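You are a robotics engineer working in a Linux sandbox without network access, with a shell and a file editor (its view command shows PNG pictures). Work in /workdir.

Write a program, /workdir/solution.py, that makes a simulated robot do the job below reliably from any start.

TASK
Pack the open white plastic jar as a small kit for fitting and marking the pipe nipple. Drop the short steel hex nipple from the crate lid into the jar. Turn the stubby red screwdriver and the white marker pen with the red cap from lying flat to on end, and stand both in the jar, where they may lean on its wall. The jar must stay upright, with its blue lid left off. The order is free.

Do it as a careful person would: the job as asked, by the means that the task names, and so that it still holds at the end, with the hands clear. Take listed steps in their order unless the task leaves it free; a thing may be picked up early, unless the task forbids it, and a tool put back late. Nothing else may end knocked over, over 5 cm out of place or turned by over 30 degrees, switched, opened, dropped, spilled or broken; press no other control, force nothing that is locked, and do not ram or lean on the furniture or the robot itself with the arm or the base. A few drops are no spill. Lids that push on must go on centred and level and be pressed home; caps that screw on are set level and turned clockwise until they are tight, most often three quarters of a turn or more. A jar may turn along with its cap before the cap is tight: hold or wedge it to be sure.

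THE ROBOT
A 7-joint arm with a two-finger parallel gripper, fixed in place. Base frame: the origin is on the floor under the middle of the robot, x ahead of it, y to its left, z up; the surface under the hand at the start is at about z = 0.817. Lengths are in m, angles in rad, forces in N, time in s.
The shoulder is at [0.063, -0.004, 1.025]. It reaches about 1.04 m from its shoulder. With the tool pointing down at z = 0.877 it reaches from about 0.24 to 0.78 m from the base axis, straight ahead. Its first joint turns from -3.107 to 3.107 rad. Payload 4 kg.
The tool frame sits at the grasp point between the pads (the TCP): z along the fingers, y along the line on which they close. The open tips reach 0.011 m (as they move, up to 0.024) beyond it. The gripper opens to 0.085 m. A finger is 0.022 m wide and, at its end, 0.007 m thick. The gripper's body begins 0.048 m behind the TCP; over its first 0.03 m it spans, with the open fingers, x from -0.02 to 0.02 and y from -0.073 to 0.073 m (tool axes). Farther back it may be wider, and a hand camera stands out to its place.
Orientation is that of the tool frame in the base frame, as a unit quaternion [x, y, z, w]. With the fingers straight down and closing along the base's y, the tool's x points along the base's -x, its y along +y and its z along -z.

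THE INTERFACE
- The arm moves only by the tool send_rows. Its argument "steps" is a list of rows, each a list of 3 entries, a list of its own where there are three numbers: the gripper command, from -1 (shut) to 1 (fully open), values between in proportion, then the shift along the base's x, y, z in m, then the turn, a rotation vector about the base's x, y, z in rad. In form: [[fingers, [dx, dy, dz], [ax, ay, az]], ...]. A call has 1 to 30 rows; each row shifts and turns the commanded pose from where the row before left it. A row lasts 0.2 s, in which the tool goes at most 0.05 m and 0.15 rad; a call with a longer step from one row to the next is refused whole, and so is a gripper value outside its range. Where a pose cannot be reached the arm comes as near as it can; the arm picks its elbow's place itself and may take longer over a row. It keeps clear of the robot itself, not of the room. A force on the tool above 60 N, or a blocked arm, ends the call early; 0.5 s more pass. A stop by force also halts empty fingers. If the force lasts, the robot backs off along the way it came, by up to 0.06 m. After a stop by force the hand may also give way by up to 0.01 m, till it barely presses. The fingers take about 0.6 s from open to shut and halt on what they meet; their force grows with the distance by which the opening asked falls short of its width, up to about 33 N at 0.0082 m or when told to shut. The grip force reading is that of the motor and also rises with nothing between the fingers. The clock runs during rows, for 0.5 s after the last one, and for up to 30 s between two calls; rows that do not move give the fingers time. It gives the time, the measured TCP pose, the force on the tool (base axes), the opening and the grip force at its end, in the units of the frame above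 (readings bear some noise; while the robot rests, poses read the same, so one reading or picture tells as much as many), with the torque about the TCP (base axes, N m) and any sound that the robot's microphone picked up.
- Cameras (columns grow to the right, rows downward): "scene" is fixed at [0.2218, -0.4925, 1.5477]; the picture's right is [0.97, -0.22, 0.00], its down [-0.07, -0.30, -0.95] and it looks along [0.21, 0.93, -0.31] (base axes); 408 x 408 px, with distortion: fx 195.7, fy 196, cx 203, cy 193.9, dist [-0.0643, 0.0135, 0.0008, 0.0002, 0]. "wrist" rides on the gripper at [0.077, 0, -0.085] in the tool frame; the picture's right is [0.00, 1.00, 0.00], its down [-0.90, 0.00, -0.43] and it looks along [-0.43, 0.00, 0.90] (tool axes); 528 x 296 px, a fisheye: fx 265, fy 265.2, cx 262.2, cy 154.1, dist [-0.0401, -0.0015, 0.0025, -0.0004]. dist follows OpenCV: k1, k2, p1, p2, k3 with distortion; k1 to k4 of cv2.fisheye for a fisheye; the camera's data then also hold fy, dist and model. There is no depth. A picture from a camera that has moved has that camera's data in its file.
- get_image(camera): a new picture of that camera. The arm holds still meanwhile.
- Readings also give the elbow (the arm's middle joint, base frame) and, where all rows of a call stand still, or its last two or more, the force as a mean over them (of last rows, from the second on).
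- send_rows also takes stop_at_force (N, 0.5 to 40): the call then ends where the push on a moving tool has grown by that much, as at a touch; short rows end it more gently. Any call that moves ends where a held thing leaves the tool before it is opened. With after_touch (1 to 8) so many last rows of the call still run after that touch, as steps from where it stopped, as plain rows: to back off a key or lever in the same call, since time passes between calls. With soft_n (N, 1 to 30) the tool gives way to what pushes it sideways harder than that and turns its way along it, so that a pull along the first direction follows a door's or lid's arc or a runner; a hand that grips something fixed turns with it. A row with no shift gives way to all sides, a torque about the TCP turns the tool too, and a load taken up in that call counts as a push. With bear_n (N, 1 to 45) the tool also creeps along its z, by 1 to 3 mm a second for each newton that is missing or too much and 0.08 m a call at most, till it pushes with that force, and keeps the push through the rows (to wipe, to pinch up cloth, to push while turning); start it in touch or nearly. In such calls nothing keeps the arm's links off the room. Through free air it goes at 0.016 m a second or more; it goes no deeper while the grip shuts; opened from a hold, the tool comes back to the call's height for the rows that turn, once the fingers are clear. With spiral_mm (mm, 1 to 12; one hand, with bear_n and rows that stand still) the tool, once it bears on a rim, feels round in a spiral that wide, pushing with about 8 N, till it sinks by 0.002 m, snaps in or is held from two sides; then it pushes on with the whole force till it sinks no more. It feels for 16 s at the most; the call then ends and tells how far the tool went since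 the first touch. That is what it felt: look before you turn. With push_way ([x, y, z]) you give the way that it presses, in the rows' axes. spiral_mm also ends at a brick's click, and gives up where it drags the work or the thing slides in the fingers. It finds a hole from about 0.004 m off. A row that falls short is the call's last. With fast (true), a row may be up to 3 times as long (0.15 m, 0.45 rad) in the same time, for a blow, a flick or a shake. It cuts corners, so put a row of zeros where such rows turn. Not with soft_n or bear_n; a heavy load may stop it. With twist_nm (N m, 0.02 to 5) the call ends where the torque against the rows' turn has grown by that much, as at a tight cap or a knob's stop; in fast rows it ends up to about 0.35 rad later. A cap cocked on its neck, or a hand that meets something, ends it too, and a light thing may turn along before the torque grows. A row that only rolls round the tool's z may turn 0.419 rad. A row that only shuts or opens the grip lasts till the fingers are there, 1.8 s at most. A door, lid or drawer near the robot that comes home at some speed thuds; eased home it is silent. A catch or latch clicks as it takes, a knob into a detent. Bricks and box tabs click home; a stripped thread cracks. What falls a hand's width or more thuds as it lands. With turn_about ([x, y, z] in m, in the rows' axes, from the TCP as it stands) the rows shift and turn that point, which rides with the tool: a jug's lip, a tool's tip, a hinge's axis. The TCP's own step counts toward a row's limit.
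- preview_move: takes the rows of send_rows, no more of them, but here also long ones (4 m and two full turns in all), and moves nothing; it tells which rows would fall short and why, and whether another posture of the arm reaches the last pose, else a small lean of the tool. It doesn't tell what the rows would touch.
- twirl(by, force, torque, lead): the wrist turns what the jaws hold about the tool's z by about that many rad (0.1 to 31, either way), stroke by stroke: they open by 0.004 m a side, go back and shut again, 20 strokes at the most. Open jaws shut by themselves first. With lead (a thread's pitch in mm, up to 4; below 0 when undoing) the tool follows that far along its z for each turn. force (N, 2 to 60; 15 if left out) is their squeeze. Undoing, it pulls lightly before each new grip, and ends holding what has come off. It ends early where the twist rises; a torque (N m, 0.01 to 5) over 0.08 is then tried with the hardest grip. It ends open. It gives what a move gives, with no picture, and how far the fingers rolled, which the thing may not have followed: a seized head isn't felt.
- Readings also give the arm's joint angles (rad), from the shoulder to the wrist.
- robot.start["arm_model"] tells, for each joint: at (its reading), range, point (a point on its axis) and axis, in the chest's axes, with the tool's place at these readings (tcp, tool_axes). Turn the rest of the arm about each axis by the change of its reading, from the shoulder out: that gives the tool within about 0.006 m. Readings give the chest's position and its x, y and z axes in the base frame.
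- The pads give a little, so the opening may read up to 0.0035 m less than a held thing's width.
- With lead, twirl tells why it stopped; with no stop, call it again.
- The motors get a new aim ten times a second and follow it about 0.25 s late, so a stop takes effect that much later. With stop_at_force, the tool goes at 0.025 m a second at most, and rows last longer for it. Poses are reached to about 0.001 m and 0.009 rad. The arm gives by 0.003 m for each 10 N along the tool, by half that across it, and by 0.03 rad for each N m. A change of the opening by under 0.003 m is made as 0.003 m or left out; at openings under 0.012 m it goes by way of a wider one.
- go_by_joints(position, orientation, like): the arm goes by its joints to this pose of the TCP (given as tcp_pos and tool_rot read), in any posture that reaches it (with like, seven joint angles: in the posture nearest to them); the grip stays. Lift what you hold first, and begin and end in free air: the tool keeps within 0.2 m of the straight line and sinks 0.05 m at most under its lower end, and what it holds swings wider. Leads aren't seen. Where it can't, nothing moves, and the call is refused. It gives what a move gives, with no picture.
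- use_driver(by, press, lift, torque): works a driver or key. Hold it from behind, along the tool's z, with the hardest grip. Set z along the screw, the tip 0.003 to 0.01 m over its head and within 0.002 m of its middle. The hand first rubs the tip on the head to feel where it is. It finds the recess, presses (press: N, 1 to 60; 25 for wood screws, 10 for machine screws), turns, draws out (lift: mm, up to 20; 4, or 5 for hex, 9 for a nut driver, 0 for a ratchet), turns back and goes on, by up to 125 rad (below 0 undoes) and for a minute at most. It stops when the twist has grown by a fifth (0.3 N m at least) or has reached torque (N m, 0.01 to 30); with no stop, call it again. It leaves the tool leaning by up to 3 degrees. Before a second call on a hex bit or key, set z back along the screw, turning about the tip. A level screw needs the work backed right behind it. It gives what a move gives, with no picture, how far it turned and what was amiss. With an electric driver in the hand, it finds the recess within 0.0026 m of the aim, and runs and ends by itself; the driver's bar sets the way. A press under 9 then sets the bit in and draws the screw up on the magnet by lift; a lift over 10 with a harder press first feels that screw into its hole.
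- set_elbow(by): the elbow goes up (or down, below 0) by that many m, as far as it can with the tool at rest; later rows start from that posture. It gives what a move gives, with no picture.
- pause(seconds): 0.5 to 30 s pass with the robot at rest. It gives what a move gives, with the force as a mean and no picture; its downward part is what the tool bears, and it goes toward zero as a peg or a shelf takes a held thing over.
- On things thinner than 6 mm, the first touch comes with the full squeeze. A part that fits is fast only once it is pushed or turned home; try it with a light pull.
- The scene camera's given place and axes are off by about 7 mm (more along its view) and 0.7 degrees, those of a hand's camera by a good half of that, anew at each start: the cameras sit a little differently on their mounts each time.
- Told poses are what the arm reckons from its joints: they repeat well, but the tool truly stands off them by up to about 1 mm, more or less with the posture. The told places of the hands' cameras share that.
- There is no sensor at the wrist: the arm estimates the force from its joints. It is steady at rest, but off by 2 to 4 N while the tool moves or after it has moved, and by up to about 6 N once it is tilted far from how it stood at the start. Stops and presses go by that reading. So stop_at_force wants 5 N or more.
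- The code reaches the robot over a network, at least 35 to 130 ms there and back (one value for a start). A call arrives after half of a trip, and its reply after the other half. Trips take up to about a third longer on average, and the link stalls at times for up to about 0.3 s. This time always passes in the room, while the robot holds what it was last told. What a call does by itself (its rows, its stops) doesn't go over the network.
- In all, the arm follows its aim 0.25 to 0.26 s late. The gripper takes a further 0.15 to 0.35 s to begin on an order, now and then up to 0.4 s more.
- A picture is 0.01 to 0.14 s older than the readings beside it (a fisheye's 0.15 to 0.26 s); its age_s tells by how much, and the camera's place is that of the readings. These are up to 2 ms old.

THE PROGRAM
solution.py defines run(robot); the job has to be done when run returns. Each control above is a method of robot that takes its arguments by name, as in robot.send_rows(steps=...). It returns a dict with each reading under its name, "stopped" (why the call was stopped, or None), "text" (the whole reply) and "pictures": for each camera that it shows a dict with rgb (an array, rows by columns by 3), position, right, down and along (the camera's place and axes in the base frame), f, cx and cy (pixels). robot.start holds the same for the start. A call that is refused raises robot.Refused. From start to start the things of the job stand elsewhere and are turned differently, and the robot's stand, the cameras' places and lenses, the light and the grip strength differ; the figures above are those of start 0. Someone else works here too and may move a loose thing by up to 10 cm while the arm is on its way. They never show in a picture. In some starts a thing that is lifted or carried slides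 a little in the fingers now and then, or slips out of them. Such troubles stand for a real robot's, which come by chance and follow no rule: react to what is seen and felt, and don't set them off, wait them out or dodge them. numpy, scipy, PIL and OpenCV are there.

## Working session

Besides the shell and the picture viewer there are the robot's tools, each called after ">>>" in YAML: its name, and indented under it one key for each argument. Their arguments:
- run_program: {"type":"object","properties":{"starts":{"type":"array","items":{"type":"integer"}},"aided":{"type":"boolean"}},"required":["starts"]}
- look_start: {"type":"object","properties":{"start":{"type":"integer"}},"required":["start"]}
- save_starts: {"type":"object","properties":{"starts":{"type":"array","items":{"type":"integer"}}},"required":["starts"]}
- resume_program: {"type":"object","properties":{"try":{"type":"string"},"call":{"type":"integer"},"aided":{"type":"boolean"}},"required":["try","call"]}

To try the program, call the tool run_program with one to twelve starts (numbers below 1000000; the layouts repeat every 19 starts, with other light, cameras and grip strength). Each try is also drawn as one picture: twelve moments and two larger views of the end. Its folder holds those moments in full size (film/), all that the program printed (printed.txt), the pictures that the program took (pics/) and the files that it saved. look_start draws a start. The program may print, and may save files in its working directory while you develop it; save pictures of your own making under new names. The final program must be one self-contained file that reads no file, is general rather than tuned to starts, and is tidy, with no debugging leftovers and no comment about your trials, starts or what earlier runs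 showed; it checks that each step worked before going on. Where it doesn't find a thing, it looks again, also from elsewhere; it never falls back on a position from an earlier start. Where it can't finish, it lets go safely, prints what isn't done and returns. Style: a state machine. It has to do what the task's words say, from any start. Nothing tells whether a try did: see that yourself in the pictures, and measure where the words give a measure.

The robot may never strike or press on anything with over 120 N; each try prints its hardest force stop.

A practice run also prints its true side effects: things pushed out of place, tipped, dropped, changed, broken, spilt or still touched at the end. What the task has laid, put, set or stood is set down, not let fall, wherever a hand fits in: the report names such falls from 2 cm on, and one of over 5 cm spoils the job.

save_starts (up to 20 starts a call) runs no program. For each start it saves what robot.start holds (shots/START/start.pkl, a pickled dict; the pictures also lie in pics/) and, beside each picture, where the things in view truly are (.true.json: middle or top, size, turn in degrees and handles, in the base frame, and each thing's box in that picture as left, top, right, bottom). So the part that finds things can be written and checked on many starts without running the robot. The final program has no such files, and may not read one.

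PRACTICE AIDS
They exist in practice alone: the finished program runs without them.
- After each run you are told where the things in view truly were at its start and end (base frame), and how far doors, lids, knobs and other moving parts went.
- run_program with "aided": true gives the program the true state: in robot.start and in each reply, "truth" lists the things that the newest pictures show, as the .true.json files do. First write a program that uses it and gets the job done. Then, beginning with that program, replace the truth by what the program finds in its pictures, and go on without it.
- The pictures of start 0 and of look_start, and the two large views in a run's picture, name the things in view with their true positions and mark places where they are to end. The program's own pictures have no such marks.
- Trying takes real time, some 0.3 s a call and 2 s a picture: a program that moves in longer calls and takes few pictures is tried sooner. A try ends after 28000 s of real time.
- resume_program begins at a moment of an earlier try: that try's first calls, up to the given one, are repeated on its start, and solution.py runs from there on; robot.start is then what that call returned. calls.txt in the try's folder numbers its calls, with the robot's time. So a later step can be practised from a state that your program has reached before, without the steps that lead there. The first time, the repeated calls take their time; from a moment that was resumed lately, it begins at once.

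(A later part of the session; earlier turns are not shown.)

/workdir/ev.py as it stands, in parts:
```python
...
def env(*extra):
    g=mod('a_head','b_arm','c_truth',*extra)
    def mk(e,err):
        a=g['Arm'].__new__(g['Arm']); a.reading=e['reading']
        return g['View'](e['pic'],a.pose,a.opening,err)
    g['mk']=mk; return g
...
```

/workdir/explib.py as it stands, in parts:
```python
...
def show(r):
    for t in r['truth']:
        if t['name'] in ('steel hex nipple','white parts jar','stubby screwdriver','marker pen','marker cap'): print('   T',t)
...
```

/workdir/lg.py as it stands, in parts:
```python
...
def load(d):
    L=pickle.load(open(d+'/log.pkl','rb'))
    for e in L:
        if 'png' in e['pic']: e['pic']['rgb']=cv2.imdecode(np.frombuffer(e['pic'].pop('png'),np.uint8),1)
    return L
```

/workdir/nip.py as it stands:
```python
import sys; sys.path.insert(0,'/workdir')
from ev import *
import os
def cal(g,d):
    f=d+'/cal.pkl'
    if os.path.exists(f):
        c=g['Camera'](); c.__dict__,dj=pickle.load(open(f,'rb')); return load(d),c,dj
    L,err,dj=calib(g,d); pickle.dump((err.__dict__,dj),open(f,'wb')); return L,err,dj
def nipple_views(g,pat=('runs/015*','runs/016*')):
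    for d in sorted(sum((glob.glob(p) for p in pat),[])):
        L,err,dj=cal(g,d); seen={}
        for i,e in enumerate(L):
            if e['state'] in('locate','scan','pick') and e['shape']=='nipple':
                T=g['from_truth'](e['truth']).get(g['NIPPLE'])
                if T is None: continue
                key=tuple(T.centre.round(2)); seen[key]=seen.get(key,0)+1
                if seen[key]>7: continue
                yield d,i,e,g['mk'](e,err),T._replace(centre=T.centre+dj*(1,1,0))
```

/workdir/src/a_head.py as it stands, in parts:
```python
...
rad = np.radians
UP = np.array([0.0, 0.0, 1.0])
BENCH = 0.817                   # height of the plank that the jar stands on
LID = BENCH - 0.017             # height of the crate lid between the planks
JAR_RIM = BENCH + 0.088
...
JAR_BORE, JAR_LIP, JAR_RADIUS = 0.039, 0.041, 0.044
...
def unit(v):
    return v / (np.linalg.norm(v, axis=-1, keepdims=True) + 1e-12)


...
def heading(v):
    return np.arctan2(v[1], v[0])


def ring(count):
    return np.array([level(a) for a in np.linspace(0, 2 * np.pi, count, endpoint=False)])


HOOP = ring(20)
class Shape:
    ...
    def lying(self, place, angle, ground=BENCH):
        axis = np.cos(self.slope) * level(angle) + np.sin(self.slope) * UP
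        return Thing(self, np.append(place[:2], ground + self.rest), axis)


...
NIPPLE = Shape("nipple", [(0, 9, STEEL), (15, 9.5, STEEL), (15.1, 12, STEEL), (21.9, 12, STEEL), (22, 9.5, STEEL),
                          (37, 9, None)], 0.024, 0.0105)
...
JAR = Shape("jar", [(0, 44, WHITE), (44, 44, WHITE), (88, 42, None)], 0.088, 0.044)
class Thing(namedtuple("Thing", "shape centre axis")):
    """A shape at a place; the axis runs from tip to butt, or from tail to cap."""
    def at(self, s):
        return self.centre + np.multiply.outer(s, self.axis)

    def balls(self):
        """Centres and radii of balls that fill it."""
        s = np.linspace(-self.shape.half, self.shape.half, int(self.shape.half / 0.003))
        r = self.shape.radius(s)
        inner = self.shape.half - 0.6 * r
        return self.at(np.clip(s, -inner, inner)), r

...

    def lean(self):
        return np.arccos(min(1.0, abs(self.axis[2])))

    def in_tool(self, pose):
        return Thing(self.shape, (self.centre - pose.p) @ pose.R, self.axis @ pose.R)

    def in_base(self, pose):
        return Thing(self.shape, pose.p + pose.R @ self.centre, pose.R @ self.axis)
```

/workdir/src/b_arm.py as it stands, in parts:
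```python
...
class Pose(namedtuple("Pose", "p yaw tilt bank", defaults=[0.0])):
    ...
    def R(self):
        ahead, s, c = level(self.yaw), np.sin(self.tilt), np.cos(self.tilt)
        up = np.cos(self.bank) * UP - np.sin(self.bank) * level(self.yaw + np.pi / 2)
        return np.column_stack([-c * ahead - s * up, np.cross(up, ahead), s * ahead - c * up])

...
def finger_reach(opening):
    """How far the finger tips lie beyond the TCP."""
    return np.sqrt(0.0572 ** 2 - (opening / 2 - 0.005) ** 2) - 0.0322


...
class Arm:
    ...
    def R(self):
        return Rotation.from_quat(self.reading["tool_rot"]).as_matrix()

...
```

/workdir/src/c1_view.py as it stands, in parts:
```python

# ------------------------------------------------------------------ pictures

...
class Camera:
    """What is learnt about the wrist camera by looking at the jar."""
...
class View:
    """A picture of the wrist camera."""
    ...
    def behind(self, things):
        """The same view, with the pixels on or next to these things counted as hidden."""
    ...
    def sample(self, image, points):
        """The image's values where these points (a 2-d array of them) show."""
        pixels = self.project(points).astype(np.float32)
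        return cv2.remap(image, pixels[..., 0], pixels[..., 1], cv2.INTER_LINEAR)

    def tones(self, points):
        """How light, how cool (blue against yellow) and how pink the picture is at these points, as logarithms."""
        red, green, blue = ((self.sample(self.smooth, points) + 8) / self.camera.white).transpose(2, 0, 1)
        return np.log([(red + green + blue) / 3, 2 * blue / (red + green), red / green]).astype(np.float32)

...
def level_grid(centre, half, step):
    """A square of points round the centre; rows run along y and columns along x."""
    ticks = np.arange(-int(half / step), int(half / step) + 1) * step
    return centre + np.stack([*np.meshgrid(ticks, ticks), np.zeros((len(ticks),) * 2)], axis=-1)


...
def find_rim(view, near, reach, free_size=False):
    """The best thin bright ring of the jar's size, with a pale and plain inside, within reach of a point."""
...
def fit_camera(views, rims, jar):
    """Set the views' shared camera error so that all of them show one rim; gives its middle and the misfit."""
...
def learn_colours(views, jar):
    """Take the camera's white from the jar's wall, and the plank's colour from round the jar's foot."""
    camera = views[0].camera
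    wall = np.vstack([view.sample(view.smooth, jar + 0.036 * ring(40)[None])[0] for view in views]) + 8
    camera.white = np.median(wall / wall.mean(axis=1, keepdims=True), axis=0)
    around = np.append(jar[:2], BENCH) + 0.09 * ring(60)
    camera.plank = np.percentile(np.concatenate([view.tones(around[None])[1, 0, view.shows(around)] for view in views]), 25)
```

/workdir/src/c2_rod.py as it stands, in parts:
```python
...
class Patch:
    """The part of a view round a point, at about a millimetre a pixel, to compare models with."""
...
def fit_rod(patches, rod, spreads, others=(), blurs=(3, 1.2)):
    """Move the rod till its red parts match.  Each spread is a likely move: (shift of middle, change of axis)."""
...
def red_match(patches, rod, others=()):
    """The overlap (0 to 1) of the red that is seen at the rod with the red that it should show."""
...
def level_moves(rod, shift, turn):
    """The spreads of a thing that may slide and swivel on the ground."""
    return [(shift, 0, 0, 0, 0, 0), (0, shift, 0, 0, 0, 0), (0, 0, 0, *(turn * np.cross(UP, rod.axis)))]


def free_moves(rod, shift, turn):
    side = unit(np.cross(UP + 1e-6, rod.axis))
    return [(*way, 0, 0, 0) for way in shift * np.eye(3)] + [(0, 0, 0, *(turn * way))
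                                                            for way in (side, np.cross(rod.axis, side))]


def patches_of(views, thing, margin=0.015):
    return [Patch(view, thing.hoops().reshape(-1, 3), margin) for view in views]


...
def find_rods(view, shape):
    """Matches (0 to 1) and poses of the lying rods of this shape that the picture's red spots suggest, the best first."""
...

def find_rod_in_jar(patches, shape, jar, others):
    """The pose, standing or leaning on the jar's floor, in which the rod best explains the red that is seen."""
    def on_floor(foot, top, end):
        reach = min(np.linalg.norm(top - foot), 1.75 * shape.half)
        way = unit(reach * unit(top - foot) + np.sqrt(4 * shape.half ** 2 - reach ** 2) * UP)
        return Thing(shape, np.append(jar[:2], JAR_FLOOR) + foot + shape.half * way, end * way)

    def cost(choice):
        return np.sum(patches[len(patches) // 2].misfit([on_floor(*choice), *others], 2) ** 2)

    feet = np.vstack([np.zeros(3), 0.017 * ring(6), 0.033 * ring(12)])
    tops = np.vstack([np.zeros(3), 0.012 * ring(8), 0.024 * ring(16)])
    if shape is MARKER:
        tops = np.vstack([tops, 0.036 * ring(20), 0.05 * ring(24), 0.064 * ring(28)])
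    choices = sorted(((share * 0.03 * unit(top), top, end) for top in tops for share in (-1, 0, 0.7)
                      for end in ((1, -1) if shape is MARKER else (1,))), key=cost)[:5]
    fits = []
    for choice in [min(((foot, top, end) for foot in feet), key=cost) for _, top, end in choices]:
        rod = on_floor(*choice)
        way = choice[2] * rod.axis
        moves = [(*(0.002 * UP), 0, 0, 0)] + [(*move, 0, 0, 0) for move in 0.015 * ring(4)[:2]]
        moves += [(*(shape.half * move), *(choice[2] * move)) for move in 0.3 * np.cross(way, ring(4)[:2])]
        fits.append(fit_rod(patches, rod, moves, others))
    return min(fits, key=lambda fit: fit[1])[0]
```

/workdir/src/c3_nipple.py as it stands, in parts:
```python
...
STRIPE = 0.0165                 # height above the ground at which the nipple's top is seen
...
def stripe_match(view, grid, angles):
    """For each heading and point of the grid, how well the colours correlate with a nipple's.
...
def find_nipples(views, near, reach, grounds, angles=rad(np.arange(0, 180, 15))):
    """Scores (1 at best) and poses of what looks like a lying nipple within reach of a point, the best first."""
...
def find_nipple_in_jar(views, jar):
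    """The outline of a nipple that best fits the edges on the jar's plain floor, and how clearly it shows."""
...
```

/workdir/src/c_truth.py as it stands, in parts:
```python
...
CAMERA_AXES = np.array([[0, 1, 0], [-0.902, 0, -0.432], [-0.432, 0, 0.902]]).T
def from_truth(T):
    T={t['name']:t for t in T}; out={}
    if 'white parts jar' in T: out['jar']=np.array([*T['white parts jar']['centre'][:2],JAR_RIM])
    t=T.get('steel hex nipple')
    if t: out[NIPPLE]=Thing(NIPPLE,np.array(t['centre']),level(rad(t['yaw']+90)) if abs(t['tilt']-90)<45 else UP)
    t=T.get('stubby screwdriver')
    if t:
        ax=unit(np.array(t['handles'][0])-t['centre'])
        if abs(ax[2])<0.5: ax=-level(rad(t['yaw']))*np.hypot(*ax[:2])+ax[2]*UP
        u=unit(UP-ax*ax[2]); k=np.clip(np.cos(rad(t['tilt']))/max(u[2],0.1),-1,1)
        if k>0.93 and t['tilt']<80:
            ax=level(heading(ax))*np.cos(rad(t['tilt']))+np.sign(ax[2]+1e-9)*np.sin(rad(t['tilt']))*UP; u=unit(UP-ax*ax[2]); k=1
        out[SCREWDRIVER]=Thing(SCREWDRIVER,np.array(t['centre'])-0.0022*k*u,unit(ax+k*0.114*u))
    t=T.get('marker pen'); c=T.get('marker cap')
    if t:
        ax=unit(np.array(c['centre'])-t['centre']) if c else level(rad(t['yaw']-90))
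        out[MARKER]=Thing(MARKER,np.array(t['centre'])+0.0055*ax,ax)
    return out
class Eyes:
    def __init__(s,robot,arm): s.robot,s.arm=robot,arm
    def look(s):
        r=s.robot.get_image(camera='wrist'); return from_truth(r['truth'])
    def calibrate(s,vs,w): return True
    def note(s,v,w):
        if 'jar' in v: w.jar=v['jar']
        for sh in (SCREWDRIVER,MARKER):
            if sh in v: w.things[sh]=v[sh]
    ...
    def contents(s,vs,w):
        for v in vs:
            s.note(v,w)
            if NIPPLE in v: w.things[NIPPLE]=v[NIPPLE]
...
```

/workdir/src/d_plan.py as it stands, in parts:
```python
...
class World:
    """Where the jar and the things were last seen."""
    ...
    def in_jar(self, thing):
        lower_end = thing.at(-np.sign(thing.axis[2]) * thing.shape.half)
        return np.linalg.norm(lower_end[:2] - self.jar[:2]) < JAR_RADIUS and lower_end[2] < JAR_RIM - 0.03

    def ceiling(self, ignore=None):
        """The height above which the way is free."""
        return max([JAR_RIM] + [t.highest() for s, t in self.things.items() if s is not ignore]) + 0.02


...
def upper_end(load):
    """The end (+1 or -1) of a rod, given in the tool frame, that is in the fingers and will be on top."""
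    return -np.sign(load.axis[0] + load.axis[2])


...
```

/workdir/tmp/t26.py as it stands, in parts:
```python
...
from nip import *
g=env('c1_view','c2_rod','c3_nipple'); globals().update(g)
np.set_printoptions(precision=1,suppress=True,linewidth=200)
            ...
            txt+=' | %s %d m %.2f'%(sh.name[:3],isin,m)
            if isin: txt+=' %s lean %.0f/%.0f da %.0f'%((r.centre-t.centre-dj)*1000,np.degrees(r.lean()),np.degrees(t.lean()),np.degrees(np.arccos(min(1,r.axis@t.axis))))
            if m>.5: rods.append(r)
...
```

View /workdir/tmp/s.png

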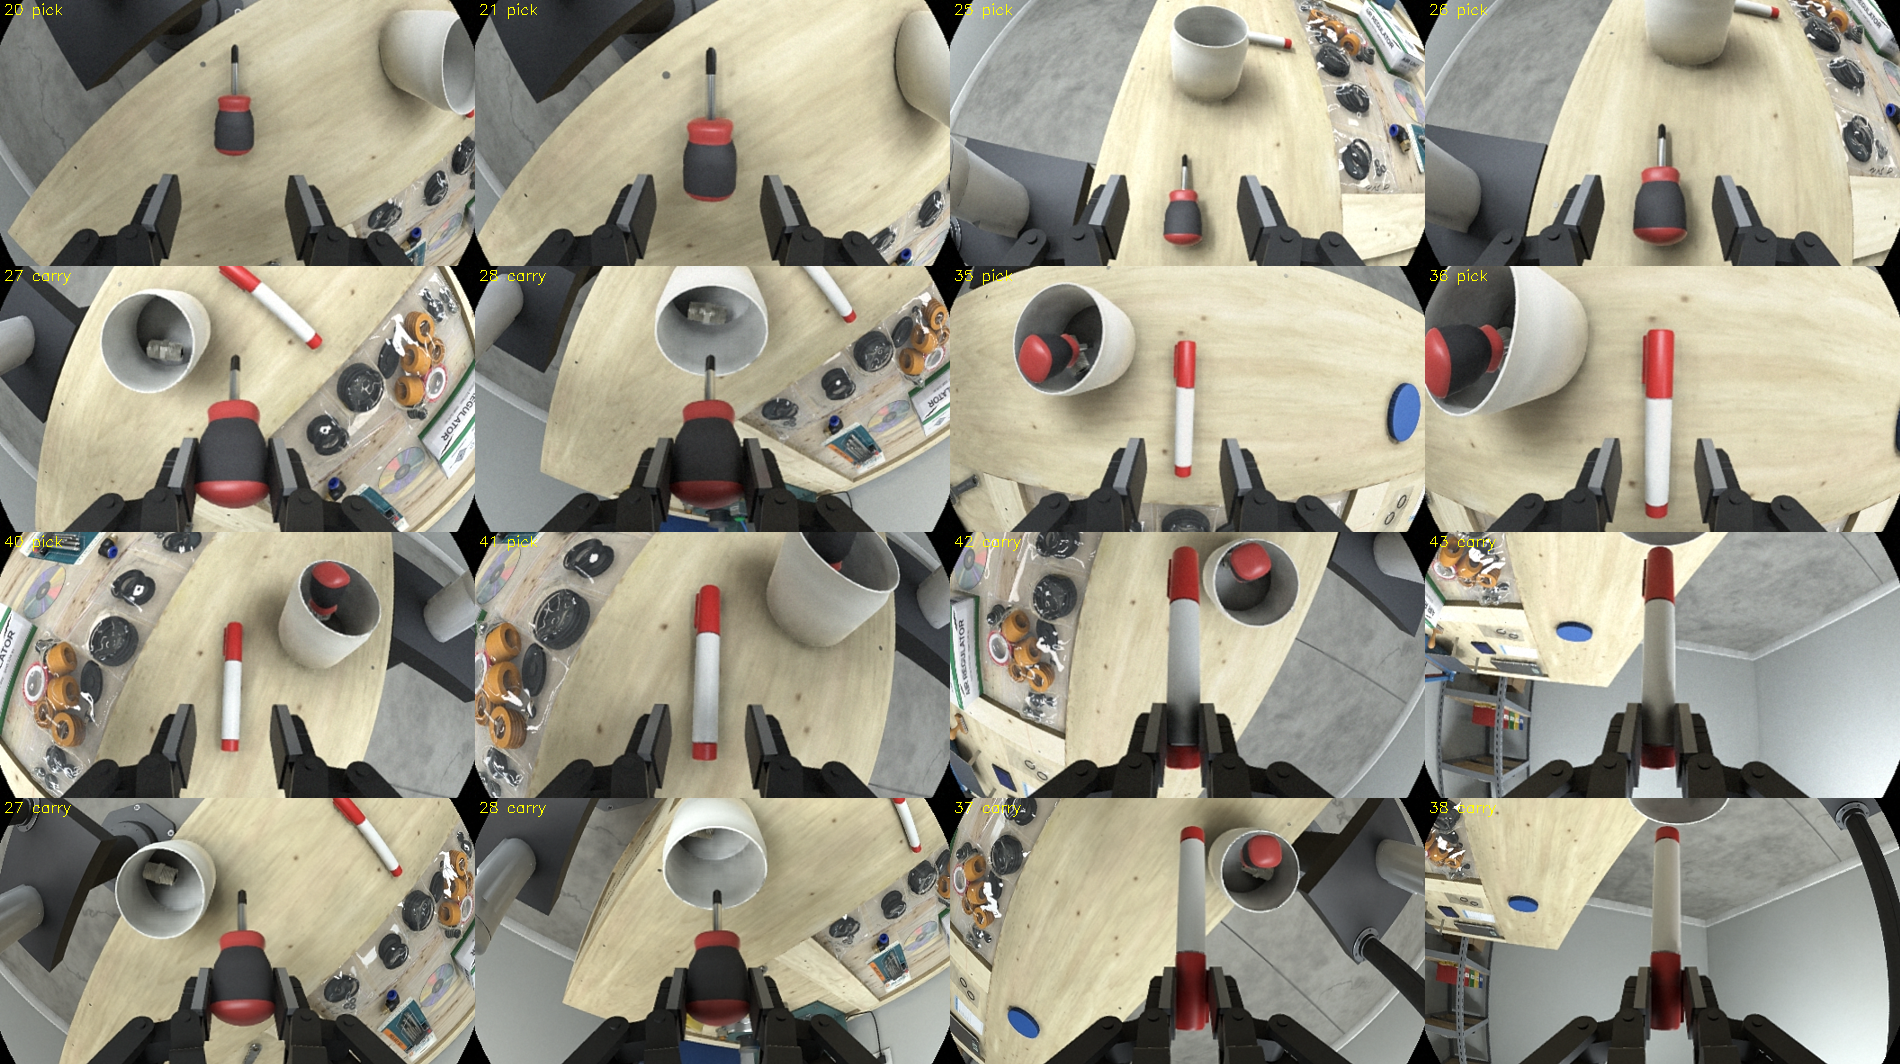

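```bash
cd /workdir && cp -r src src_bak2 && cat > src/c_eyes.py <<'E'


# ------------------------------------------------------------------ keeping track

class Eyes:
    """Takes pictures and keeps the world up to date with what they show."""

    def __init__(self, robot, arm, world):
        self.robot, self.arm, self.world = robot, arm, world
        self.camera = Camera()

    def look(self):
        picture = self.robot.get_image(camera="wrist")["pictures"]["wrist"]
        return View(picture, self.arm.pose, self.arm.opening, self.camera)

    def without_jar(self, view):
        """The view with the jar and what stands in it blanked out."""
        return view.behind([Thing(JAR, self.world.jar - JAR.half * UP, UP), *self.world.contents()])

    def calibrate(self, views):
        """Fit the camera to these views of the jar; tells whether they all show one rim."""
        self.camera.error[:] = 0
        rims = [find_rim(view, self.world.jar, 0.025, free_size=True) for view in views]
        pairs = [(view, rim) for view, rim in zip(views, rims) if rim and rim.share > 0.5]
        if len(pairs) >= 4:
            self.world.jar, misfit = fit_camera(*zip(*pairs), self.world.jar)
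            if misfit < 0.0008:
                learn_colours(views, self.world.jar)
                return True
        self.camera.error[:] = 0
        return False

    def follow_jar(self, views, load=None):
        """Find the jar's rim where it was or, failing that, round about; tells whether it was seen."""
        world = self.world
        views = [view.behind([load.in_base(view.pose)] if load else []) for view in views]
        for reach, least in ((0.012, 0.45), (0.13, 0.6)):
            rims = [rim for rim in (find_rim(view, world.jar, reach) for view in views) if rim and rim.share > least]
            if 2 * len(rims) > len(views):
                world.move_jar(np.median([rim.centre for rim in rims], axis=0))
                return True
        return False

    def note_rods(self, view):
        """Note the rods that this view shows lying about."""
        world, view = self.world, self.without_jar(view)
        for shape in set(RODS) - {thing.shape for thing in world.contents()}:
            for score, rod in find_rods(view, shape)[:1]:
                if score > 0.65:
                    world.things[shape] = rod

    def guesses(self, view, shape):
        """Poses at which the view may show the thing, the likeliest first."""
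        view = self.without_jar(view)
        if shape is NIPPLE:
            finds = find_nipples([view], view.origin, 0.2, (LID, BENCH))
        else:
            finds = find_rods(view, shape)
        guesses = []
        for score, thing in finds:
            if score > 0.45 and all(np.linalg.norm(thing.centre - guess.centre) > 0.02 for guess in guesses):
                guesses.append(thing)
        return guesses[:3]

    def measure(self, views, guess):
        """The thing's pose from several views of it, or None if they do not bear the guess out."""
        views = [self.without_jar(view) for view in views]
        if guess.shape is NIPPLE:
            finds = find_nipples(views, guess.centre, 0.03, (LID, BENCH))
            return finds[0][1] if finds and finds[0][0] > 0.48 else None
        finds = [find for view in views for find in find_rods(view, guess.shape)
                 if np.linalg.norm(find[1].centre - guess.centre) < 0.06]
        score, rod = max(finds, key=lambda find: find[0], default=(0, None))
        if score < 0.6:
            return None
        patches = patches_of(views, rod, 0.025)
        rod = fit_rod(patches, rod, free_moves(rod, 0.01, 0.15))[0]
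        for ground in (BENCH, LID):
            flat = guess.shape.lying(rod.centre, heading(rod.axis), ground)
            if abs(flat.centre[2] - rod.centre[2]) < 0.006 and flat.axis @ rod.axis > np.cos(rad(10)):
                rod = fit_rod(patches, flat, level_moves(flat, 0.01, 0.15))[0]
                break
        return rod if red_match(patches, rod) > 0.6 else None

    def confirm(self, view, thing):
        """The thing's pose, set right by a view from close by, or None if it no longer lies there."""
        view = self.without_jar(view)
        if thing.shape is NIPPLE:
            grid = level_grid(thing.centre + (STRIPE - NIPPLE.rest) * UP, 0.034, 0.001)
            near = np.linalg.norm((grid - thing.centre)[..., :2], axis=2) < 0.007
            match = stripe_match(view, grid, [heading(thing.axis)])[0] * near
            return thing if match.max() > 0.4 else None
        patches = patches_of([view], thing)
        rod = fit_rod(patches, thing, level_moves(thing, 0.004, 0.08))[0]
        return rod if red_match(patches, rod) > 0.55 and np.linalg.norm(rod.centre - thing.centre) < 0.008 else None

    def in_hand(self, view, load):
        """How the held rod (tool frame) sits now: it may have slid between the pads, or pivoted on them."""
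        if load.shape is NIPPLE:
            return load
        pose, fits = view.pose, []
        pads = (finger_reach(view.opening) - 0.012) * UP
        for pivot in rad([0, -15, 15]):
            turn = Rotation.from_rotvec([0, pivot, 0]).as_matrix()
            rod = Thing(load.shape, pads + turn @ (load.centre - pads), turn @ load.axis).in_base(pose)
            hinge, arm = pose.R[:, 1], rod.centre - pose.p - pose.R @ pads
            moves = [(*(0.006 * rod.axis), 0, 0, 0), (*(0.002 * np.cross(hinge, rod.axis)), 0, 0, 0),
                     (*(0.12 * np.cross(hinge, arm)), *(0.12 * np.cross(hinge, rod.axis))),
                     (*(0.0005 * hinge), 0, 0, 0), (*(0.015 * (arm @ rod.axis) * hinge), *(0.015 * hinge))]
            fits.append(fit_rod(patches_of([view], load.in_base(pose), 0.03), rod, moves))
        return min(fits, key=lambda fit: fit[1])[0].in_tool(pose)

    def bare_test(self, views, thing):
        """A function that tells whether a laid thing would have a margin of bare plank all round it."""
        step, half = 0.004, 0.32
        grid = level_grid(np.append(thing.centre[:2], BENCH), half, step)
        votes = np.zeros(grid.shape[:2])
        for view in views:
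            seen = view.sample(self.without_jar(view).behind([thing]).free, grid) > 0.99
            votes += seen * np.where(np.abs(view.tones(grid)[1] - self.camera.plank) < 0.045, 1, -1)
        own = np.linalg.norm((grid[..., None, :] - thing.balls()[0])[..., :2], axis=3).min(axis=2) < 0.035
        bare = cv2.medianBlur(((votes > 0) | (votes == 0) & own).astype(np.uint8), 5)
        room = step * cv2.distanceTransform(np.pad(bare, 1), cv2.DIST_L2, 5)[1:-1, 1:-1]

        def is_bare(laid, margin):
            centres, radii = laid.balls()
            columns, rows = np.clip(np.rint((centres - grid[0, 0])[:, :2] / step).astype(int), 0, len(room) - 1).T
            return np.all(room[rows, columns] > margin + radii)
        is_bare.room, is_bare.grid = room, grid
        return is_bare

    def look_inside(self, views, shapes):
        """Find these things in the jar.  A rod that is not there is forgotten; the nipple may lie hidden."""
        world = self.world
        patches = [Patch(view, np.vstack([world.jar + 0.05 * HOOP + z * UP for z in (-0.06, 0, 0.06)]), 0.01)
                   for view in views]
        rods = {shape: thing for shape, thing in world.things.items() if shape in RODS}
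        for shape in (shape for shape in RODS if shape in shapes):
            expected = rods.pop(shape, None)
            rod = find_rod_in_jar(patches, shape, world.jar, list(rods.values()), expected)
            if red_match(patches, rod, list(rods.values())) > 0.6:
                rods[shape] = world.things[shape] = rod
            elif expected and world.in_jar(expected):
                del world.things[shape]
        if NIPPLE in shapes:
            standing = [rod for rod in rods.values() if world.in_jar(rod)]
            score, nipple = find_nipple_in_jar([view.behind(standing) for view in views], world.jar)
            if score > (0.33 if standing else 0.2):
                world.things[NIPPLE] = nipple
            elif not standing and NIPPLE in world.things and world.in_jar(world.things[NIPPLE]):
                del world.things[NIPPLE]
E
python3 - <<'E'
import re
p='/workdir/src/d_plan.py'; s=open(p).read()
s=s.replace('''    def ceiling(self, ignore=None):''','''    def contents(self):
        return [thing for thing in self.things.values() if self.in_jar(thing)]

    def move_jar(self, place):
        """Note the jar's new place; what is in it goes along."""
        for thing in self.contents():
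            self.things[thing.shape] = thing._replace(centre=thing.centre + place - self.jar)
        self.jar = place

    def ceiling(self, ignore=None):''')
open(p,'w').write(s)
p='/workdir/src/c2_rod.py'; s=open(p).read()
s=s.replace('''def find_rod_in_jar(patches, shape, jar, others):
    """The pose, standing or leaning on the jar's floor, in which the rod best explains the red that is seen."""
''','''def find_rod_in_jar(patches, shape, jar, others, expected):
    """The pose, standing or leaning on the jar's floor, in which the rod best explains the red that is seen.

    Where the pictures leave it open, the rod's foot is taken to be where it is expected.
    """
''')
s=s.replace('''    fits = []
    for choice in [min(((foot, top, end) for foot in feet), key=cost) for _, top, end in choices]:
        rod = on_floor(*choice)
        way = choice[2] * rod.axis
        moves = [(*(0.002 * UP), 0, 0, 0)] + [(*move, 0, 0, 0) for move in 0.015 * ring(4)[:2]]
        moves += [(*(shape.half * move), *(choice[2] * move)) for move in 0.3 * np.cross(way, ring(4)[:2])]
        fits.append(fit_rod(patches, rod, moves, others))
    return min(fits, key=lambda fit: fit[1])[0]''','''    starts = [(on_floor(*min(((foot, top, end) for foot in feet), key=cost)), 0.015, 1.0) for _, top, end in choices]
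    if expected and expected.lean() < rad(45):
        foot = (expected.foot() - jar) * (1, 1, 0)
        starts.append((on_floor(*min(((foot, top, np.sign(expected.axis[2])) for top in tops), key=cost)), 0.0007, 0.75))
    fits = []
    for rod, skid, weight in starts:
        end = np.sign(rod.axis[2])
        moves = [(*(0.002 * UP), 0, 0, 0)] + [(*move, 0, 0, 0) for move in skid * ring(4)[:2]]
        moves += [(*(shape.half * move), *(end * move)) for move in 0.3 * np.cross(end * rod.axis, ring(4)[:2])]
        rod, misfit = fit_rod(patches, rod, moves, others)
        fits.append((weight * misfit, rod))
    return min(fits, key=lambda fit: fit[0])[1]''')
open(p,'w').write(s)
p='/workdir/src/a_head.py'; s=open(p).read()
s=s.replace('''    def lean(self):''','''    def foot(self):
        return self.at(-np.sign(self.axis[2]) * self.shape.half)

    def lean(self):''')
open(p,'w').write(s)
p='/workdir/src/d_plan.py'; s=open(p).read()
s=s.replace('''        lower_end = thing.at(-np.sign(thing.axis[2]) * thing.shape.half)
        return np.linalg.norm(lower_end[:2] - self.jar[:2]) < JAR_RADIUS and lower_end[2] < JAR_RIM - 0.03''','''        foot = thing.foot()
        return np.linalg.norm(foot[:2] - self.jar[:2]) < JAR_RADIUS and foot[2] < JAR_RIM - 0.03''')
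open(p,'w').write(s)
s=open('/workdir/src/c_truth.py').read()
open('/workdir/src/c_truth.py','w').write('\n'+s[s.index('def from_truth'):s.index('class Eyes')])
E
cat > build.sh <<'E'
#!/bin/bash
cd /workdir/src
P="a_head.py b_arm.py c1_view.py c2_rod.py c3_nipple.py c_eyes.py d_plan.py e_job.py"
case $1 in
 debug) cat $P c_truth.py z_debug.py $2 > ../solution.py;;
 final) cat $P > ../solution.py;;
esac
python3 -m py_compile ../solution.py
E
cat > tmp/u2.py <<'E'
from nip import *
import sys
g=env('c1_view','c2_rod','c3_nipple','c_eyes','d_plan'); globals().update({k:v for k,v in g.items() if k[0]!='_'})
def dif(t,T):
    if t is None: return 'NONE'
    if T is None: return 'no truth'
    d=t.centre-T.centre; s=unit(np.cross(UP,T.axis)) if abs(T.axis[2])<.9 else np.array([1.,0,0])
    c=t.axis@T.axis
    return 'al %5.1f side %5.1f up %5.1f  ang %4.1f'%(1e3*d@T.axis,1e3*d@s,1e3*d@np.cross(T.axis,s),np.degrees(np.arccos(min(1,abs(c) if t.shape is NIPPLE else c))))
for d in sys.argv[1:]:
    print('=====',d)
    L=load(d); w=World(); ey=Eyes(None,None,w); V=[mk(e,ey.camera) for e in L]; TT=[from_truth(e['truth']) for e in L]
    C=[v for v,e in zip(V,L) if e['state']=='calibrate']
    for v,e,T in zip(V,L,TT):
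        if e['state']=='survey':
            t0=time.time(); r=find_rim(v,v.origin,.25,True); print('survey',r and (r.share.round(2),((r.centre-TT[2]['jar'])*1e3).round(1)),time.time()-t0)
    w.jar=TT[2]['jar']+(.005,-.004,0); ok=ey.calibrate(C); dj=w.jar-TT[2]['jar']; print('cal',ok,dj.round(4))
    def tr(T,sh): return T[sh]._replace(centre=T[sh].centre+dj) if sh in T else None
    for v in V[:2]: ey.note_rods(v)
    for sh in RODS: print(' noted',sh.name,dif(w.things.get(sh),tr(TT[1],sh) or tr(TT[0],sh)))
    i=0; SH={s.name:s for s in (NIPPLE,*RODS)}; ld=None
    while i<len(L):
        e=L[i]; st=e['state']; sh=SH.get(e['shape']); t0=time.time()
        if st=='locate' and L[i+2]['state']=='locate':
            gs=ey.guesses(V[i],sh); t=gs and ey.measure(V[i:i+3],gs[0]) or None
            print(i,'locate',sh.name,len(gs),dif(t,tr(TT[i+2],sh)),'%.1fs'%(time.time()-t0)); w.things[sh]=t or tr(TT[i+2],sh); i+=3; continue
        if st=='pick':
            t=ey.confirm(V[i],w.things[sh]); print(i,'  confirm',dif(t,tr(TT[i],sh)))
            if t: w.things[sh]=t
            ld=None
        if st=='carry':
            T=tr(TT[i],sh)
            if sh is NIPPLE: ld=T.in_tool(V[i].pose)
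            else:
                tl=T.in_tool(V[i].pose)
                if ld is None: ld=tl._replace(centre=tl.centre*(1,0,1)+.003*tl.axis,axis=unit(tl.axis*(1,0,1)+(0.05,0,0)))
                ld=ey.in_hand(V[i],ld); print(i,'  in hand',(1e3*(ld.centre-tl.centre)).round(1),'tip',(1e3*(ld.at(-upper_end(ld)*sh.half)-tl.at(-upper_end(ld)*sh.half))).round(1),ld.centre.round(4),ld.axis.round(3),'%.2f'%red_match(patches_of([V[i]],ld.in_base(V[i].pose)),ld.in_base(V[i].pose)),'%.1fs'%(time.time()-t0))
            j=w.jar; ok=ey.follow_jar([V[i]],ld); print(i,'  jar',ok,'jar' in TT[i] and (1e3*(w.jar-dj-TT[i]['jar'])).round(1))
        if st=='inspect':
            ok=ey.follow_jar(V[i:i+3]); print(i,'inspect jar',ok,(1e3*(w.jar-dj-TT[i]['jar'])).round(1))
            T=tr(TT[i],sh)
            if sh is not NIPPLE: w.things[sh]=Thing(sh,T.foot()+(.002,-.002,sh.half),np.sign(T.axis[2])*UP)
            ey.look_inside(V[i:i+3],{sh}|{t.shape for t in w.contents()})
            for t in w.contents(): print('      ',t.shape.name,dif(t,tr(TT[i],t.shape)),'lean %.0f'%np.degrees(t.lean()))
            print('     %.1fs'%(time.time()-t0))
            i+=3; continue
        i+=1
E
(python3 tmp/u2.py runs/015_start{2,3,5} > tmp/o1 2>&1 & python3 tmp/u2.py runs/015_start{6,7,8} > tmp/o2 2>&1; wait); cat tmp/o1 tmp/o2
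```

```text
===== runs/015_start2
survey (np.float64(0.62), array([-0.2, -1.3,  0. ])) 0.37894511222839355
cal True [0.0012 0.0004 0.    ]
 noted screwdriver al  -0.1 side  -0.3 up  -0.3  ang  1.1
 noted marker al   0.8 side   0.9 up   0.1  ang  1.1
7 locate nipple 0 NONE 1.0s
10   confirm al   0.0 side   0.0 up   0.0  ang  0.0
11   confirm al   0.0 side   0.0 up   0.0  ang  0.0
12   jar False [0. 0. 0.]
13   jar True [-0.1  0.4  0. ]
14 inspect jar True [0.1 0.  0. ]
       nipple al  -0.1 side   0.0 up   0.5  ang  0.5 lean 90
     0.3s
17 locate screwdriver 1 al  -0.1 side   0.2 up  -0.3  ang  0.7 1.4s
20   confirm al  -0.4 side   0.1 up  -0.3  ang  0.2
21   confirm al   0.0 side  -0.1 up  -0.3  ang  0.2
22 locate screwdriver 1 al  -0.4 side   0.1 up  -0.3  ang  0.8 1.0s
25   confirm al  -0.4 side  -0.3 up  -0.3  ang  0.5
26   confirm al  -0.4 side  -0.2 up  -0.3  ang  0.5
27   in hand [ 0.7 -1.4 -1.1] tip [ 0.9 -2.3 -1.2] [0.0163 0.0003 0.0358] [-0.524 -0.004 -0.852] 0.86 0.1s
27   jar True [0.2 0.6 0. ]
28   in hand [-0.1 -1.  -0.8] tip [-1.6 -1.5  0.2] [0.0157 0.0008 0.036 ] [-0.521 -0.009 -0.853] 0.87 0.2s
28   jar True [ 0.6 -0.3  0. ]
29 inspect jar True [-0.4 -0.3  0. ]
       screwdriver al   1.6 side   1.4 up  -0.8  ang  1.2 lean 12
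       nipple al  -3.1 side  -0.6 up   0.5  ang  0.5 lean 90
     2.1s
32 locate marker 1 al   0.4 side   0.3 up   0.1  ang  1.3 0.9s
35   confirm al   0.4 side   0.7 up   0.1  ang  1.2
36   confirm al   0.2 side   0.4 up   0.1  ang  1.2
37   in hand [0.2 1.1 1.2] tip [-1.   2.5  2.5] [ 0.0308 -0.0004  0.0495] [-0.749 -0.007 -0.662] 0.88 0.1s
37   jar True [-0.2  0.   0. ]
38   in hand [-0.8  0.3  1.6] tip [-2.6  0.2  3.7] [ 0.03   -0.0007  0.0497] [-0.749 -0.008 -0.662] 0.88 0.1s
38   jar False [-0.2  0.   0. ]
39 inspect jar True [-0.4 -0.2  0. ]
       marker al   2.2 side   1.5 up  -0.7  ang  1.1 lean 2
       screwdriver al   1.8 side   1.3 up  -0.8  ang  2.5 lean 12
       nipple al  -3.1 side  -0.7 up   0.5  ang  0.5 lean 90
     5.5s
===== runs/015_start3
survey (np.float64(0.99), array([ 2.7, -3.4,  0. ])) 0.17991304397583008
cal True [ 0.0011 -0.0009  0.    ]
 noted screwdriver al   0.5 side   1.0 up  -0.4  ang  1.4
 noted marker al   0.2 side   1.4 up   0.1  ang  1.1
7 locate nipple 1 al  -1.9 side  -1.0 up   0.5  ang  1.1 1.3s
10   confirm al  -1.9 side  -1.0 up   0.5  ang  1.1
11   confirm al  -1.9 side  -1.0 up   0.5  ang  1.1
12   jar False [0. 0. 0.]
13   jar True [0.3 0.1 0. ]
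14 inspect jar True [-0.1  0.1  0. ]
       nipple al   0.1 side  -0.1 up   0.5  ang  2.5 lean 90
     0.3s
17 locate screwdriver 2 al   0.2 side  -0.0 up  -0.3  ang  1.0 1.3s
20   confirm al   0.5 side   0.5 up  -0.4  ang  1.3
21   confirm al   0.4 side   0.5 up  -0.3  ang  1.2
22 locate screwdriver 2 al   0.4 side   0.1 up  -0.3  ang  0.8 1.7s
25   confirm al   0.2 side  -0.4 up  -0.3  ang  0.4
26   confirm al   0.2 side  -0.4 up  -0.3  ang  0.3
27   in hand [ 0.6 -0.4 -1.5] tip [ 0.6  0.6 -1.5] [0.0136 0.0003 0.0338] [-0.508 -0.003 -0.861] 0.87 1.0s
27   jar True [ 0.2 -0.1  0. ]
28   in hand [ 0.4 -0.4 -2.3] tip [ 0.4 -0.1 -2.3] [0.0134 0.0004 0.0343] [-0.51  -0.004 -0.86 ] 0.89 0.3s
28   jar True [ 0.8 -0.5  0. ]
29 inspect jar True [ 0.  -0.5  0. ]
       screwdriver al   2.1 side   0.9 up  -1.1  ang  1.7 lean 13
       nipple al   1.1 side -14.3 up   0.5  ang 17.5 lean 90
     3.1s
32 locate marker 1 al   0.2 side   0.8 up   0.1  ang  1.3 0.7s
35   confirm al   0.3 side   0.7 up   0.1  ang  1.3
36   confirm al   0.3 side   0.1 up   0.1  ang  1.3
37   in hand [0.2 0.7 1.1] tip [-0.5  0.9  1.9] [ 0.0327 -0.0002  0.0496] [-0.752 -0.008 -0.659] 0.89 0.4s
37   jar True [-0.3 -0.2  0. ]
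38   in hand [-1.2  1.2  1.2] tip [-2.4  2.7  2.6] [ 0.0316 -0.0003  0.0489] [-0.752 -0.008 -0.659] 0.88 0.1s
38   jar False [-0.3 -0.2  0. ]
39 inspect jar True [ 0.1 -0.4  0. ]
       screwdriver al   1.2 side   1.0 up  -1.4  ang  1.8 lean 13
       marker al   2.4 side   1.7 up  -0.9  ang  0.8 lean 3
       nipple al   0.9 side -14.3 up   0.5  ang 17.5 lean 90
     4.5s
===== runs/015_start5
survey (np.float64(0.35), array([288.1, -78.5,   0. ])) 0.6381268501281738
cal True [-0.0016 -0.0013  0.    ]
 noted screwdriver al  -0.1 side  -0.0 up  -0.3  ang  1.0
 noted marker al   0.5 side   0.6 up   0.1  ang  1.2
7 locate nipple 2 al  -2.2 side  -1.1 up   0.5  ang  0.1 1.4s
10   confirm al  -2.2 side  -1.1 up   0.5  ang  0.1
11   confirm al  -2.2 side  -1.1 up   0.5  ang  0.1
12   jar False [0. 0. 0.]
13   jar True [0.8 0.2 0. ]
14 inspect jar True [ 0.  -0.1  0. ]
       nipple al   1.0 side  -0.2 up  -1.5  ang  3.5 lean 90
     0.3s
17 locate screwdriver 1 al  -0.1 side  -0.2 up  -0.3  ang  0.8 0.4s
20   confirm al   0.5 side  -0.0 up  -0.4  ang  0.9
21   confirm NONE
22 locate screwdriver 1 al  -0.4 side  -0.6 up  -0.3  ang  0.7 0.4s
25   confirm al   0.4 side  -0.3 up  -0.3  ang  0.6
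26   confirm al  -0.3 side  -0.1 up  -0.3  ang  0.5
27 locate screwdriver 1 al  -0.4 side   0.2 up  -0.3  ang  0.6 0.4s
30   confirm al  -0.8 side   0.4 up  -0.2  ang  0.2
31   confirm al  -1.1 side   0.6 up  -0.2  ang  0.3
32   in hand [-0.1  1.  -1.3] tip [-0.7  0.1 -0.9] [ 0.0148 -0.0004  0.0342] [-0.511  0.003 -0.86 ] 0.86 0.1s
32   jar True [ 0.3 -0.3  0. ]
33   in hand [-0.3  0.2 -0.7] tip [-1.2 -0.9 -0.1] [ 0.0147 -0.0007  0.0352] [-0.523  0.004 -0.852] 0.85 0.1s
33   jar True [ 0.9 -0.7  0. ]
34 inspect jar True [-0.4 -0.   0. ]
       screwdriver al   1.9 side   0.6 up  -0.3  ang  2.8 lean 14
       nipple al   0.7 side   0.9 up  -1.5  ang  3.5 lean 90
     3.5s
37 locate marker 1 al   0.7 side   0.5 up   0.1  ang  1.3 1.0s
40   confirm al   0.4 side   0.5 up   0.1  ang  1.2
41   confirm al  -0.2 side   0.9 up   0.1  ang  1.3
42   in hand [-0.4 -1.2  1. ] tip [-1.8 -1.2  2.7] [0.0301 0.001  0.05  ] [-0.752 -0.015 -0.659] 0.91 0.2s
42   jar True [-0.4  0.6  0. ]
43   in hand [-1.3  0.3  1.8] tip [-2.2  1.6  2.9] [0.0295 0.0014 0.0506] [-0.757 -0.018 -0.653] 0.90 0.1s
43   jar False [-0.4  0.6  0. ]
44 inspect jar True [-0.5 -0.3  0. ]
       screwdriver al   1.2 side   0.6 up  -0.7  ang  2.9 lean 14
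       marker al   1.9 side   1.7 up  -1.0  ang  0.8 lean 2
       nipple al  -0.5 side  -0.2 up  -1.5  ang  3.5 lean 90
     5.2s
===== runs/015_start6
survey (np.float64(0.51), array([9.5, 5. , 0. ])) 0.3946058750152588
cal True [ 0.0018 -0.0017  0.    ]
 noted screwdriver al   0.4 side  -0.1 up  -0.3  ang  0.3
 noted marker al  -0.2 side   0.7 up   0.1  ang  1.2
7 locate nipple 1 al  -1.5 side  -0.8 up   0.5  ang  2.0 1.4s
10   confirm al  -1.5 side  -0.8 up   0.5  ang  2.0
11   confirm al  -1.5 side  -0.8 up   0.5  ang  2.0
12   jar False [0. 0. 0.]
13   jar True [ 0.4 -0.5  0. ]
14 inspect jar True [ 0.1 -0.   0. ]
       nipple al  -0.4 side  -0.8 up   0.5  ang  0.0 lean 90
     0.3s
17 locate screwdriver 1 al   0.8 side  -0.5 up  -0.4  ang  0.7 0.6s
20   confirm al   0.4 side  -0.5 up  -0.3  ang  1.0
21   confirm al   0.2 side  -0.3 up  -0.3  ang  1.2
22 locate screwdriver 1 al   0.9 side   0.8 up  -0.4  ang  1.1 1.0s
25   confirm al   0.3 side  -0.9 up  -0.3  ang  0.8
26   confirm al  -0.6 side  -0.4 up  -0.2  ang  0.5
27   in hand [ 0.4 -1.2 -1.6] tip [ 0.4 -2.  -1.6] [0.0155 0.0004 0.0348] [-0.508 -0.004 -0.861] 0.87 0.2s
27   jar True [0.  0.2 0. ]
28   in hand [ 1.1 -0.7 -1.3] tip [ 1.2 -0.6 -1.3] [0.0153 0.0007 0.0354] [-0.521 -0.007 -0.854] 0.84 0.2s
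28   jar True [0.4 0.2 0. ]
29 inspect jar True [-0.  -0.7  0. ]
       screwdriver al   1.6 side   1.0 up  -0.8  ang  1.7 lean 16
       nipple al  -0.7 side  -0.7 up   0.5  ang  0.0 lean 90
     3.2s
32 locate marker 1 al   0.2 side   0.4 up   0.1  ang  1.3 1.6s
35   confirm al   0.2 side   0.3 up   0.1  ang  1.2
36   confirm al   0.2 side   0.6 up   0.1  ang  1.3
37 locate marker 1 al   0.9 side   1.0 up   0.1  ang  1.6 0.4s
40   confirm al   1.2 side   0.5 up   0.1  ang  1.7
41   confirm al   1.5 side   0.5 up   0.1  ang  1.7
42   in hand [0.  0.7 1.7] tip [0.4 1.4 1.3] [ 0.0298 -0.0006  0.0529] [ 0.757 -0.008  0.653] 0.89 0.2s
42   jar True [-0.7 -0.7  0. ]
43   in hand [0.7 1.1 2.2] tip [0.2 1.7 2.8] [ 0.0299 -0.0006  0.0544] [ 0.747 -0.008  0.664] 0.88 0.2s
43   jar False [-0.7 -0.7  0. ]
44 inspect jar True [ 0.2 -0.8  0. ]
       screwdriver al   1.3 side   1.3 up  -1.0  ang  1.9 lean 16
       marker al  -2.6 side   1.1 up   2.0  ang  0.9 lean 2
       nipple al  -0.5 side  -0.6 up   0.5  ang  0.0 lean 90
     5.9s
===== runs/015_start7
survey (np.float64(0.97), array([-0.1, -0.7,  0. ])) 0.2064218521118164
cal True [-0.0013  0.0002  0.    ]
 noted screwdriver NONE
 noted marker al   0.2 side   1.0 up   0.1  ang  1.1
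7 locate nipple 0 NONE 0.9s
10   confirm al   0.0 side   0.0 up   0.0  ang  0.0
11   confirm al   0.0 side   0.0 up   0.0  ang  0.0
12   jar False [0. 0. 0.]
13   jar True [-0.   0.3  0. ]
14 inspect jar True [-0.1  0.3  0. ]
       nipple al   0.2 side   0.3 up   0.5  ang  5.5 lean 90
     0.2s
17 locate screwdriver 2 al   0.4 side  -0.4 up  -0.3  ang  1.2 1.4s
20   confirm al   0.0 side   0.3 up  -0.3  ang  0.4
21   confirm al   0.4 side   0.3 up  -0.3  ang  0.6
22 locate screwdriver 2 al   0.6 side  -0.4 up  -0.4  ang  0.4 0.4s
25   confirm al   0.4 side   0.1 up  -0.3  ang  0.1
26   confirm al   0.5 side   0.3 up  -0.4  ang  0.2
27 locate screwdriver 2 al   0.2 side  -0.6 up  -0.3  ang  0.8 0.6s
30   confirm al   0.0 side  -0.9 up  -0.3  ang  0.5
31   confirm al  -0.0 side  -0.7 up  -0.3  ang  0.3
32 locate screwdriver 0 NONE 0.1s
35   confirm al  -0.9 side  -1.0 up   0.1  ang  0.5
36   confirm al  -0.3 side  -0.2 up   0.0  ang  0.5
37 locate screwdriver 2 al   0.2 side   1.7 up   1.5  ang  3.2 0.3s
40   confirm al   0.1 side   1.6 up   1.5  ang  3.2
41   confirm al   0.1 side   1.0 up   1.5  ang  3.0
42 locate screwdriver 2 al  -0.2 side  -2.4 up  -0.0  ang  5.8 0.6s
45   confirm al  -0.7 side  -2.6 up   0.1  ang  5.5
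46   confirm al  -1.3 side  -2.7 up   0.1  ang  5.6
47   in hand [ 1.8 -1.2 -2.2] tip [ 1.5 -3.  -2. ] [ 0.0144 -0.0002  0.0344] [-0.469  0.007 -0.883] 0.87 0.2s
47   jar True [0.3 0.3 0. ]
48   in hand [ 3.6 -2.  -4.2] tip [ 7.  -4.2 -5.8] [ 0.015  -0.0002  0.0342] [-0.473  0.011 -0.881] 0.82 0.2s
48   jar True [-0.2  0.4  0. ]
49 inspect jar True [-0.6  0.3  0. ]
       nipple al  -0.2 side   0.6 up   0.5  ang  5.5 lean 90
       screwdriver al   3.9 side -11.5 up   1.1  ang 17.5 lean 8
     4.0s
52 locate marker 1 al   0.7 side   1.1 up   0.1  ang  1.3 0.8s
55   confirm al   0.7 side   0.7 up   0.1  ang  1.3
56   confirm al   0.2 side   0.9 up   0.1  ang  1.2
57   in hand [ 0.5 -0.3  0.9] tip [-1.   0.3  2.7] [0.0303 0.0004 0.0496] [-0.752 -0.012 -0.659] 0.90 0.2s
57   jar True [-0.2  0.6  0. ]
58   in hand [0.3 0.8 1.2] tip [-0.6  2.3  2.4] [0.0308 0.0012 0.0507] [-0.76  -0.022 -0.649] 0.87 0.1s
58   jar True [-0.7  0.8  0. ]
59 inspect jar True [-0.5  0.2  0. ]
       marker al   3.1 side   1.2 up  -0.7  ang  1.3 lean 2
       nipple al  -0.2 side   0.5 up   0.5  ang  5.5 lean 90
       screwdriver al   5.1 side -11.7 up   1.0  ang 17.5 lean 8
     3.7s
===== runs/015_start8
survey (np.float64(0.67), array([ 3.3, -0.7,  0. ])) 0.2265028953552246
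cal True [ 0.0003 -0.0006  0.    ]
 noted screwdriver al   0.4 side   0.6 up  -0.3  ang  1.2
 noted marker al   0.5 side   0.9 up   0.1  ang  1.1
7 locate nipple 2 al  -1.0 side  -1.7 up   0.5  ang  2.0 1.6s
10   confirm al  -1.0 side  -1.7 up   0.5  ang  2.0
11   confirm al  -1.0 side  -1.7 up   0.5  ang  2.0
12   jar False [0. 0. 0.]
13   jar True [ 0.  -0.1  0. ]
14 inspect jar True [-0.3 -0.3  0. ]
       nipple al  -0.4 side  -0.1 up   0.5  ang  1.0 lean 90
     0.5s
17 locate screwdriver 2 al  -0.1 side   0.4 up  -0.3  ang  0.7 0.5s
20   confirm al   0.7 side   0.4 up  -0.4  ang  1.0
21   confirm al   0.6 side   0.0 up  -0.4  ang  0.8
22 locate screwdriver 2 al  -0.5 side   0.4 up  -0.2  ang  1.3 1.7s
25   confirm al  -0.7 side   0.4 up  -0.2  ang  1.2
26   confirm al  -0.6 side  -0.1 up  -0.2  ang  1.1
27   in hand [-0.1 -0.8 -2.1] tip [-1.4 -1.7 -1.4] [0.016  0.0001 0.0344] [-0.483 -0.003 -0.876] 0.90 0.6s
27   jar True [-0.1 -0.1  0. ]
28   in hand [-0.5  0.2 -2.4] tip [-2.1  0.7 -1.5] [0.0158 0.0001 0.0337] [-0.488 -0.004 -0.873] 0.87 0.4s
28   jar True [-0.6  0.7  0. ]
29 inspect jar True [-0.5  0.6  0. ]
       screwdriver al   4.5 side  -8.5 up   4.2  ang 14.0 lean 6
       nipple al  -0.2 side  -1.5 up   0.5  ang  3.0 lean 90
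     2.4s
32 locate marker 1 al   0.6 side   0.7 up   0.1  ang  1.4 1.1s
35   confirm al   0.4 side   0.6 up   0.1  ang  1.2
36   confirm al   0.1 side   1.0 up   0.1  ang  1.3
37   in hand [0.2 0.5 0.3] tip [-1.3  1.2  2. ] [0.031  0.0002 0.0495] [-0.742 -0.006 -0.67 ] 0.87 0.2s
37   jar True [-0.5  0.6  0. ]
38   in hand [-0.6  0.   1. ] tip [-0.9 -0.1  1.4] [ 0.0306 -0.0004  0.0495] [-0.757  0.001 -0.653] 0.81 0.2s
38   jar True [-1.3  1.8  0. ]
39 inspect jar True [-0.5  0.4  0. ]
       screwdriver al   3.7 side  -8.4 up   4.2  ang 13.9 lean 5
       marker al   3.7 side   1.1 up  -0.3  ang  1.7 lean 2
       nipple al  -0.3 side  -1.7 up   0.5  ang  3.0 lean 90
     3.9s
```

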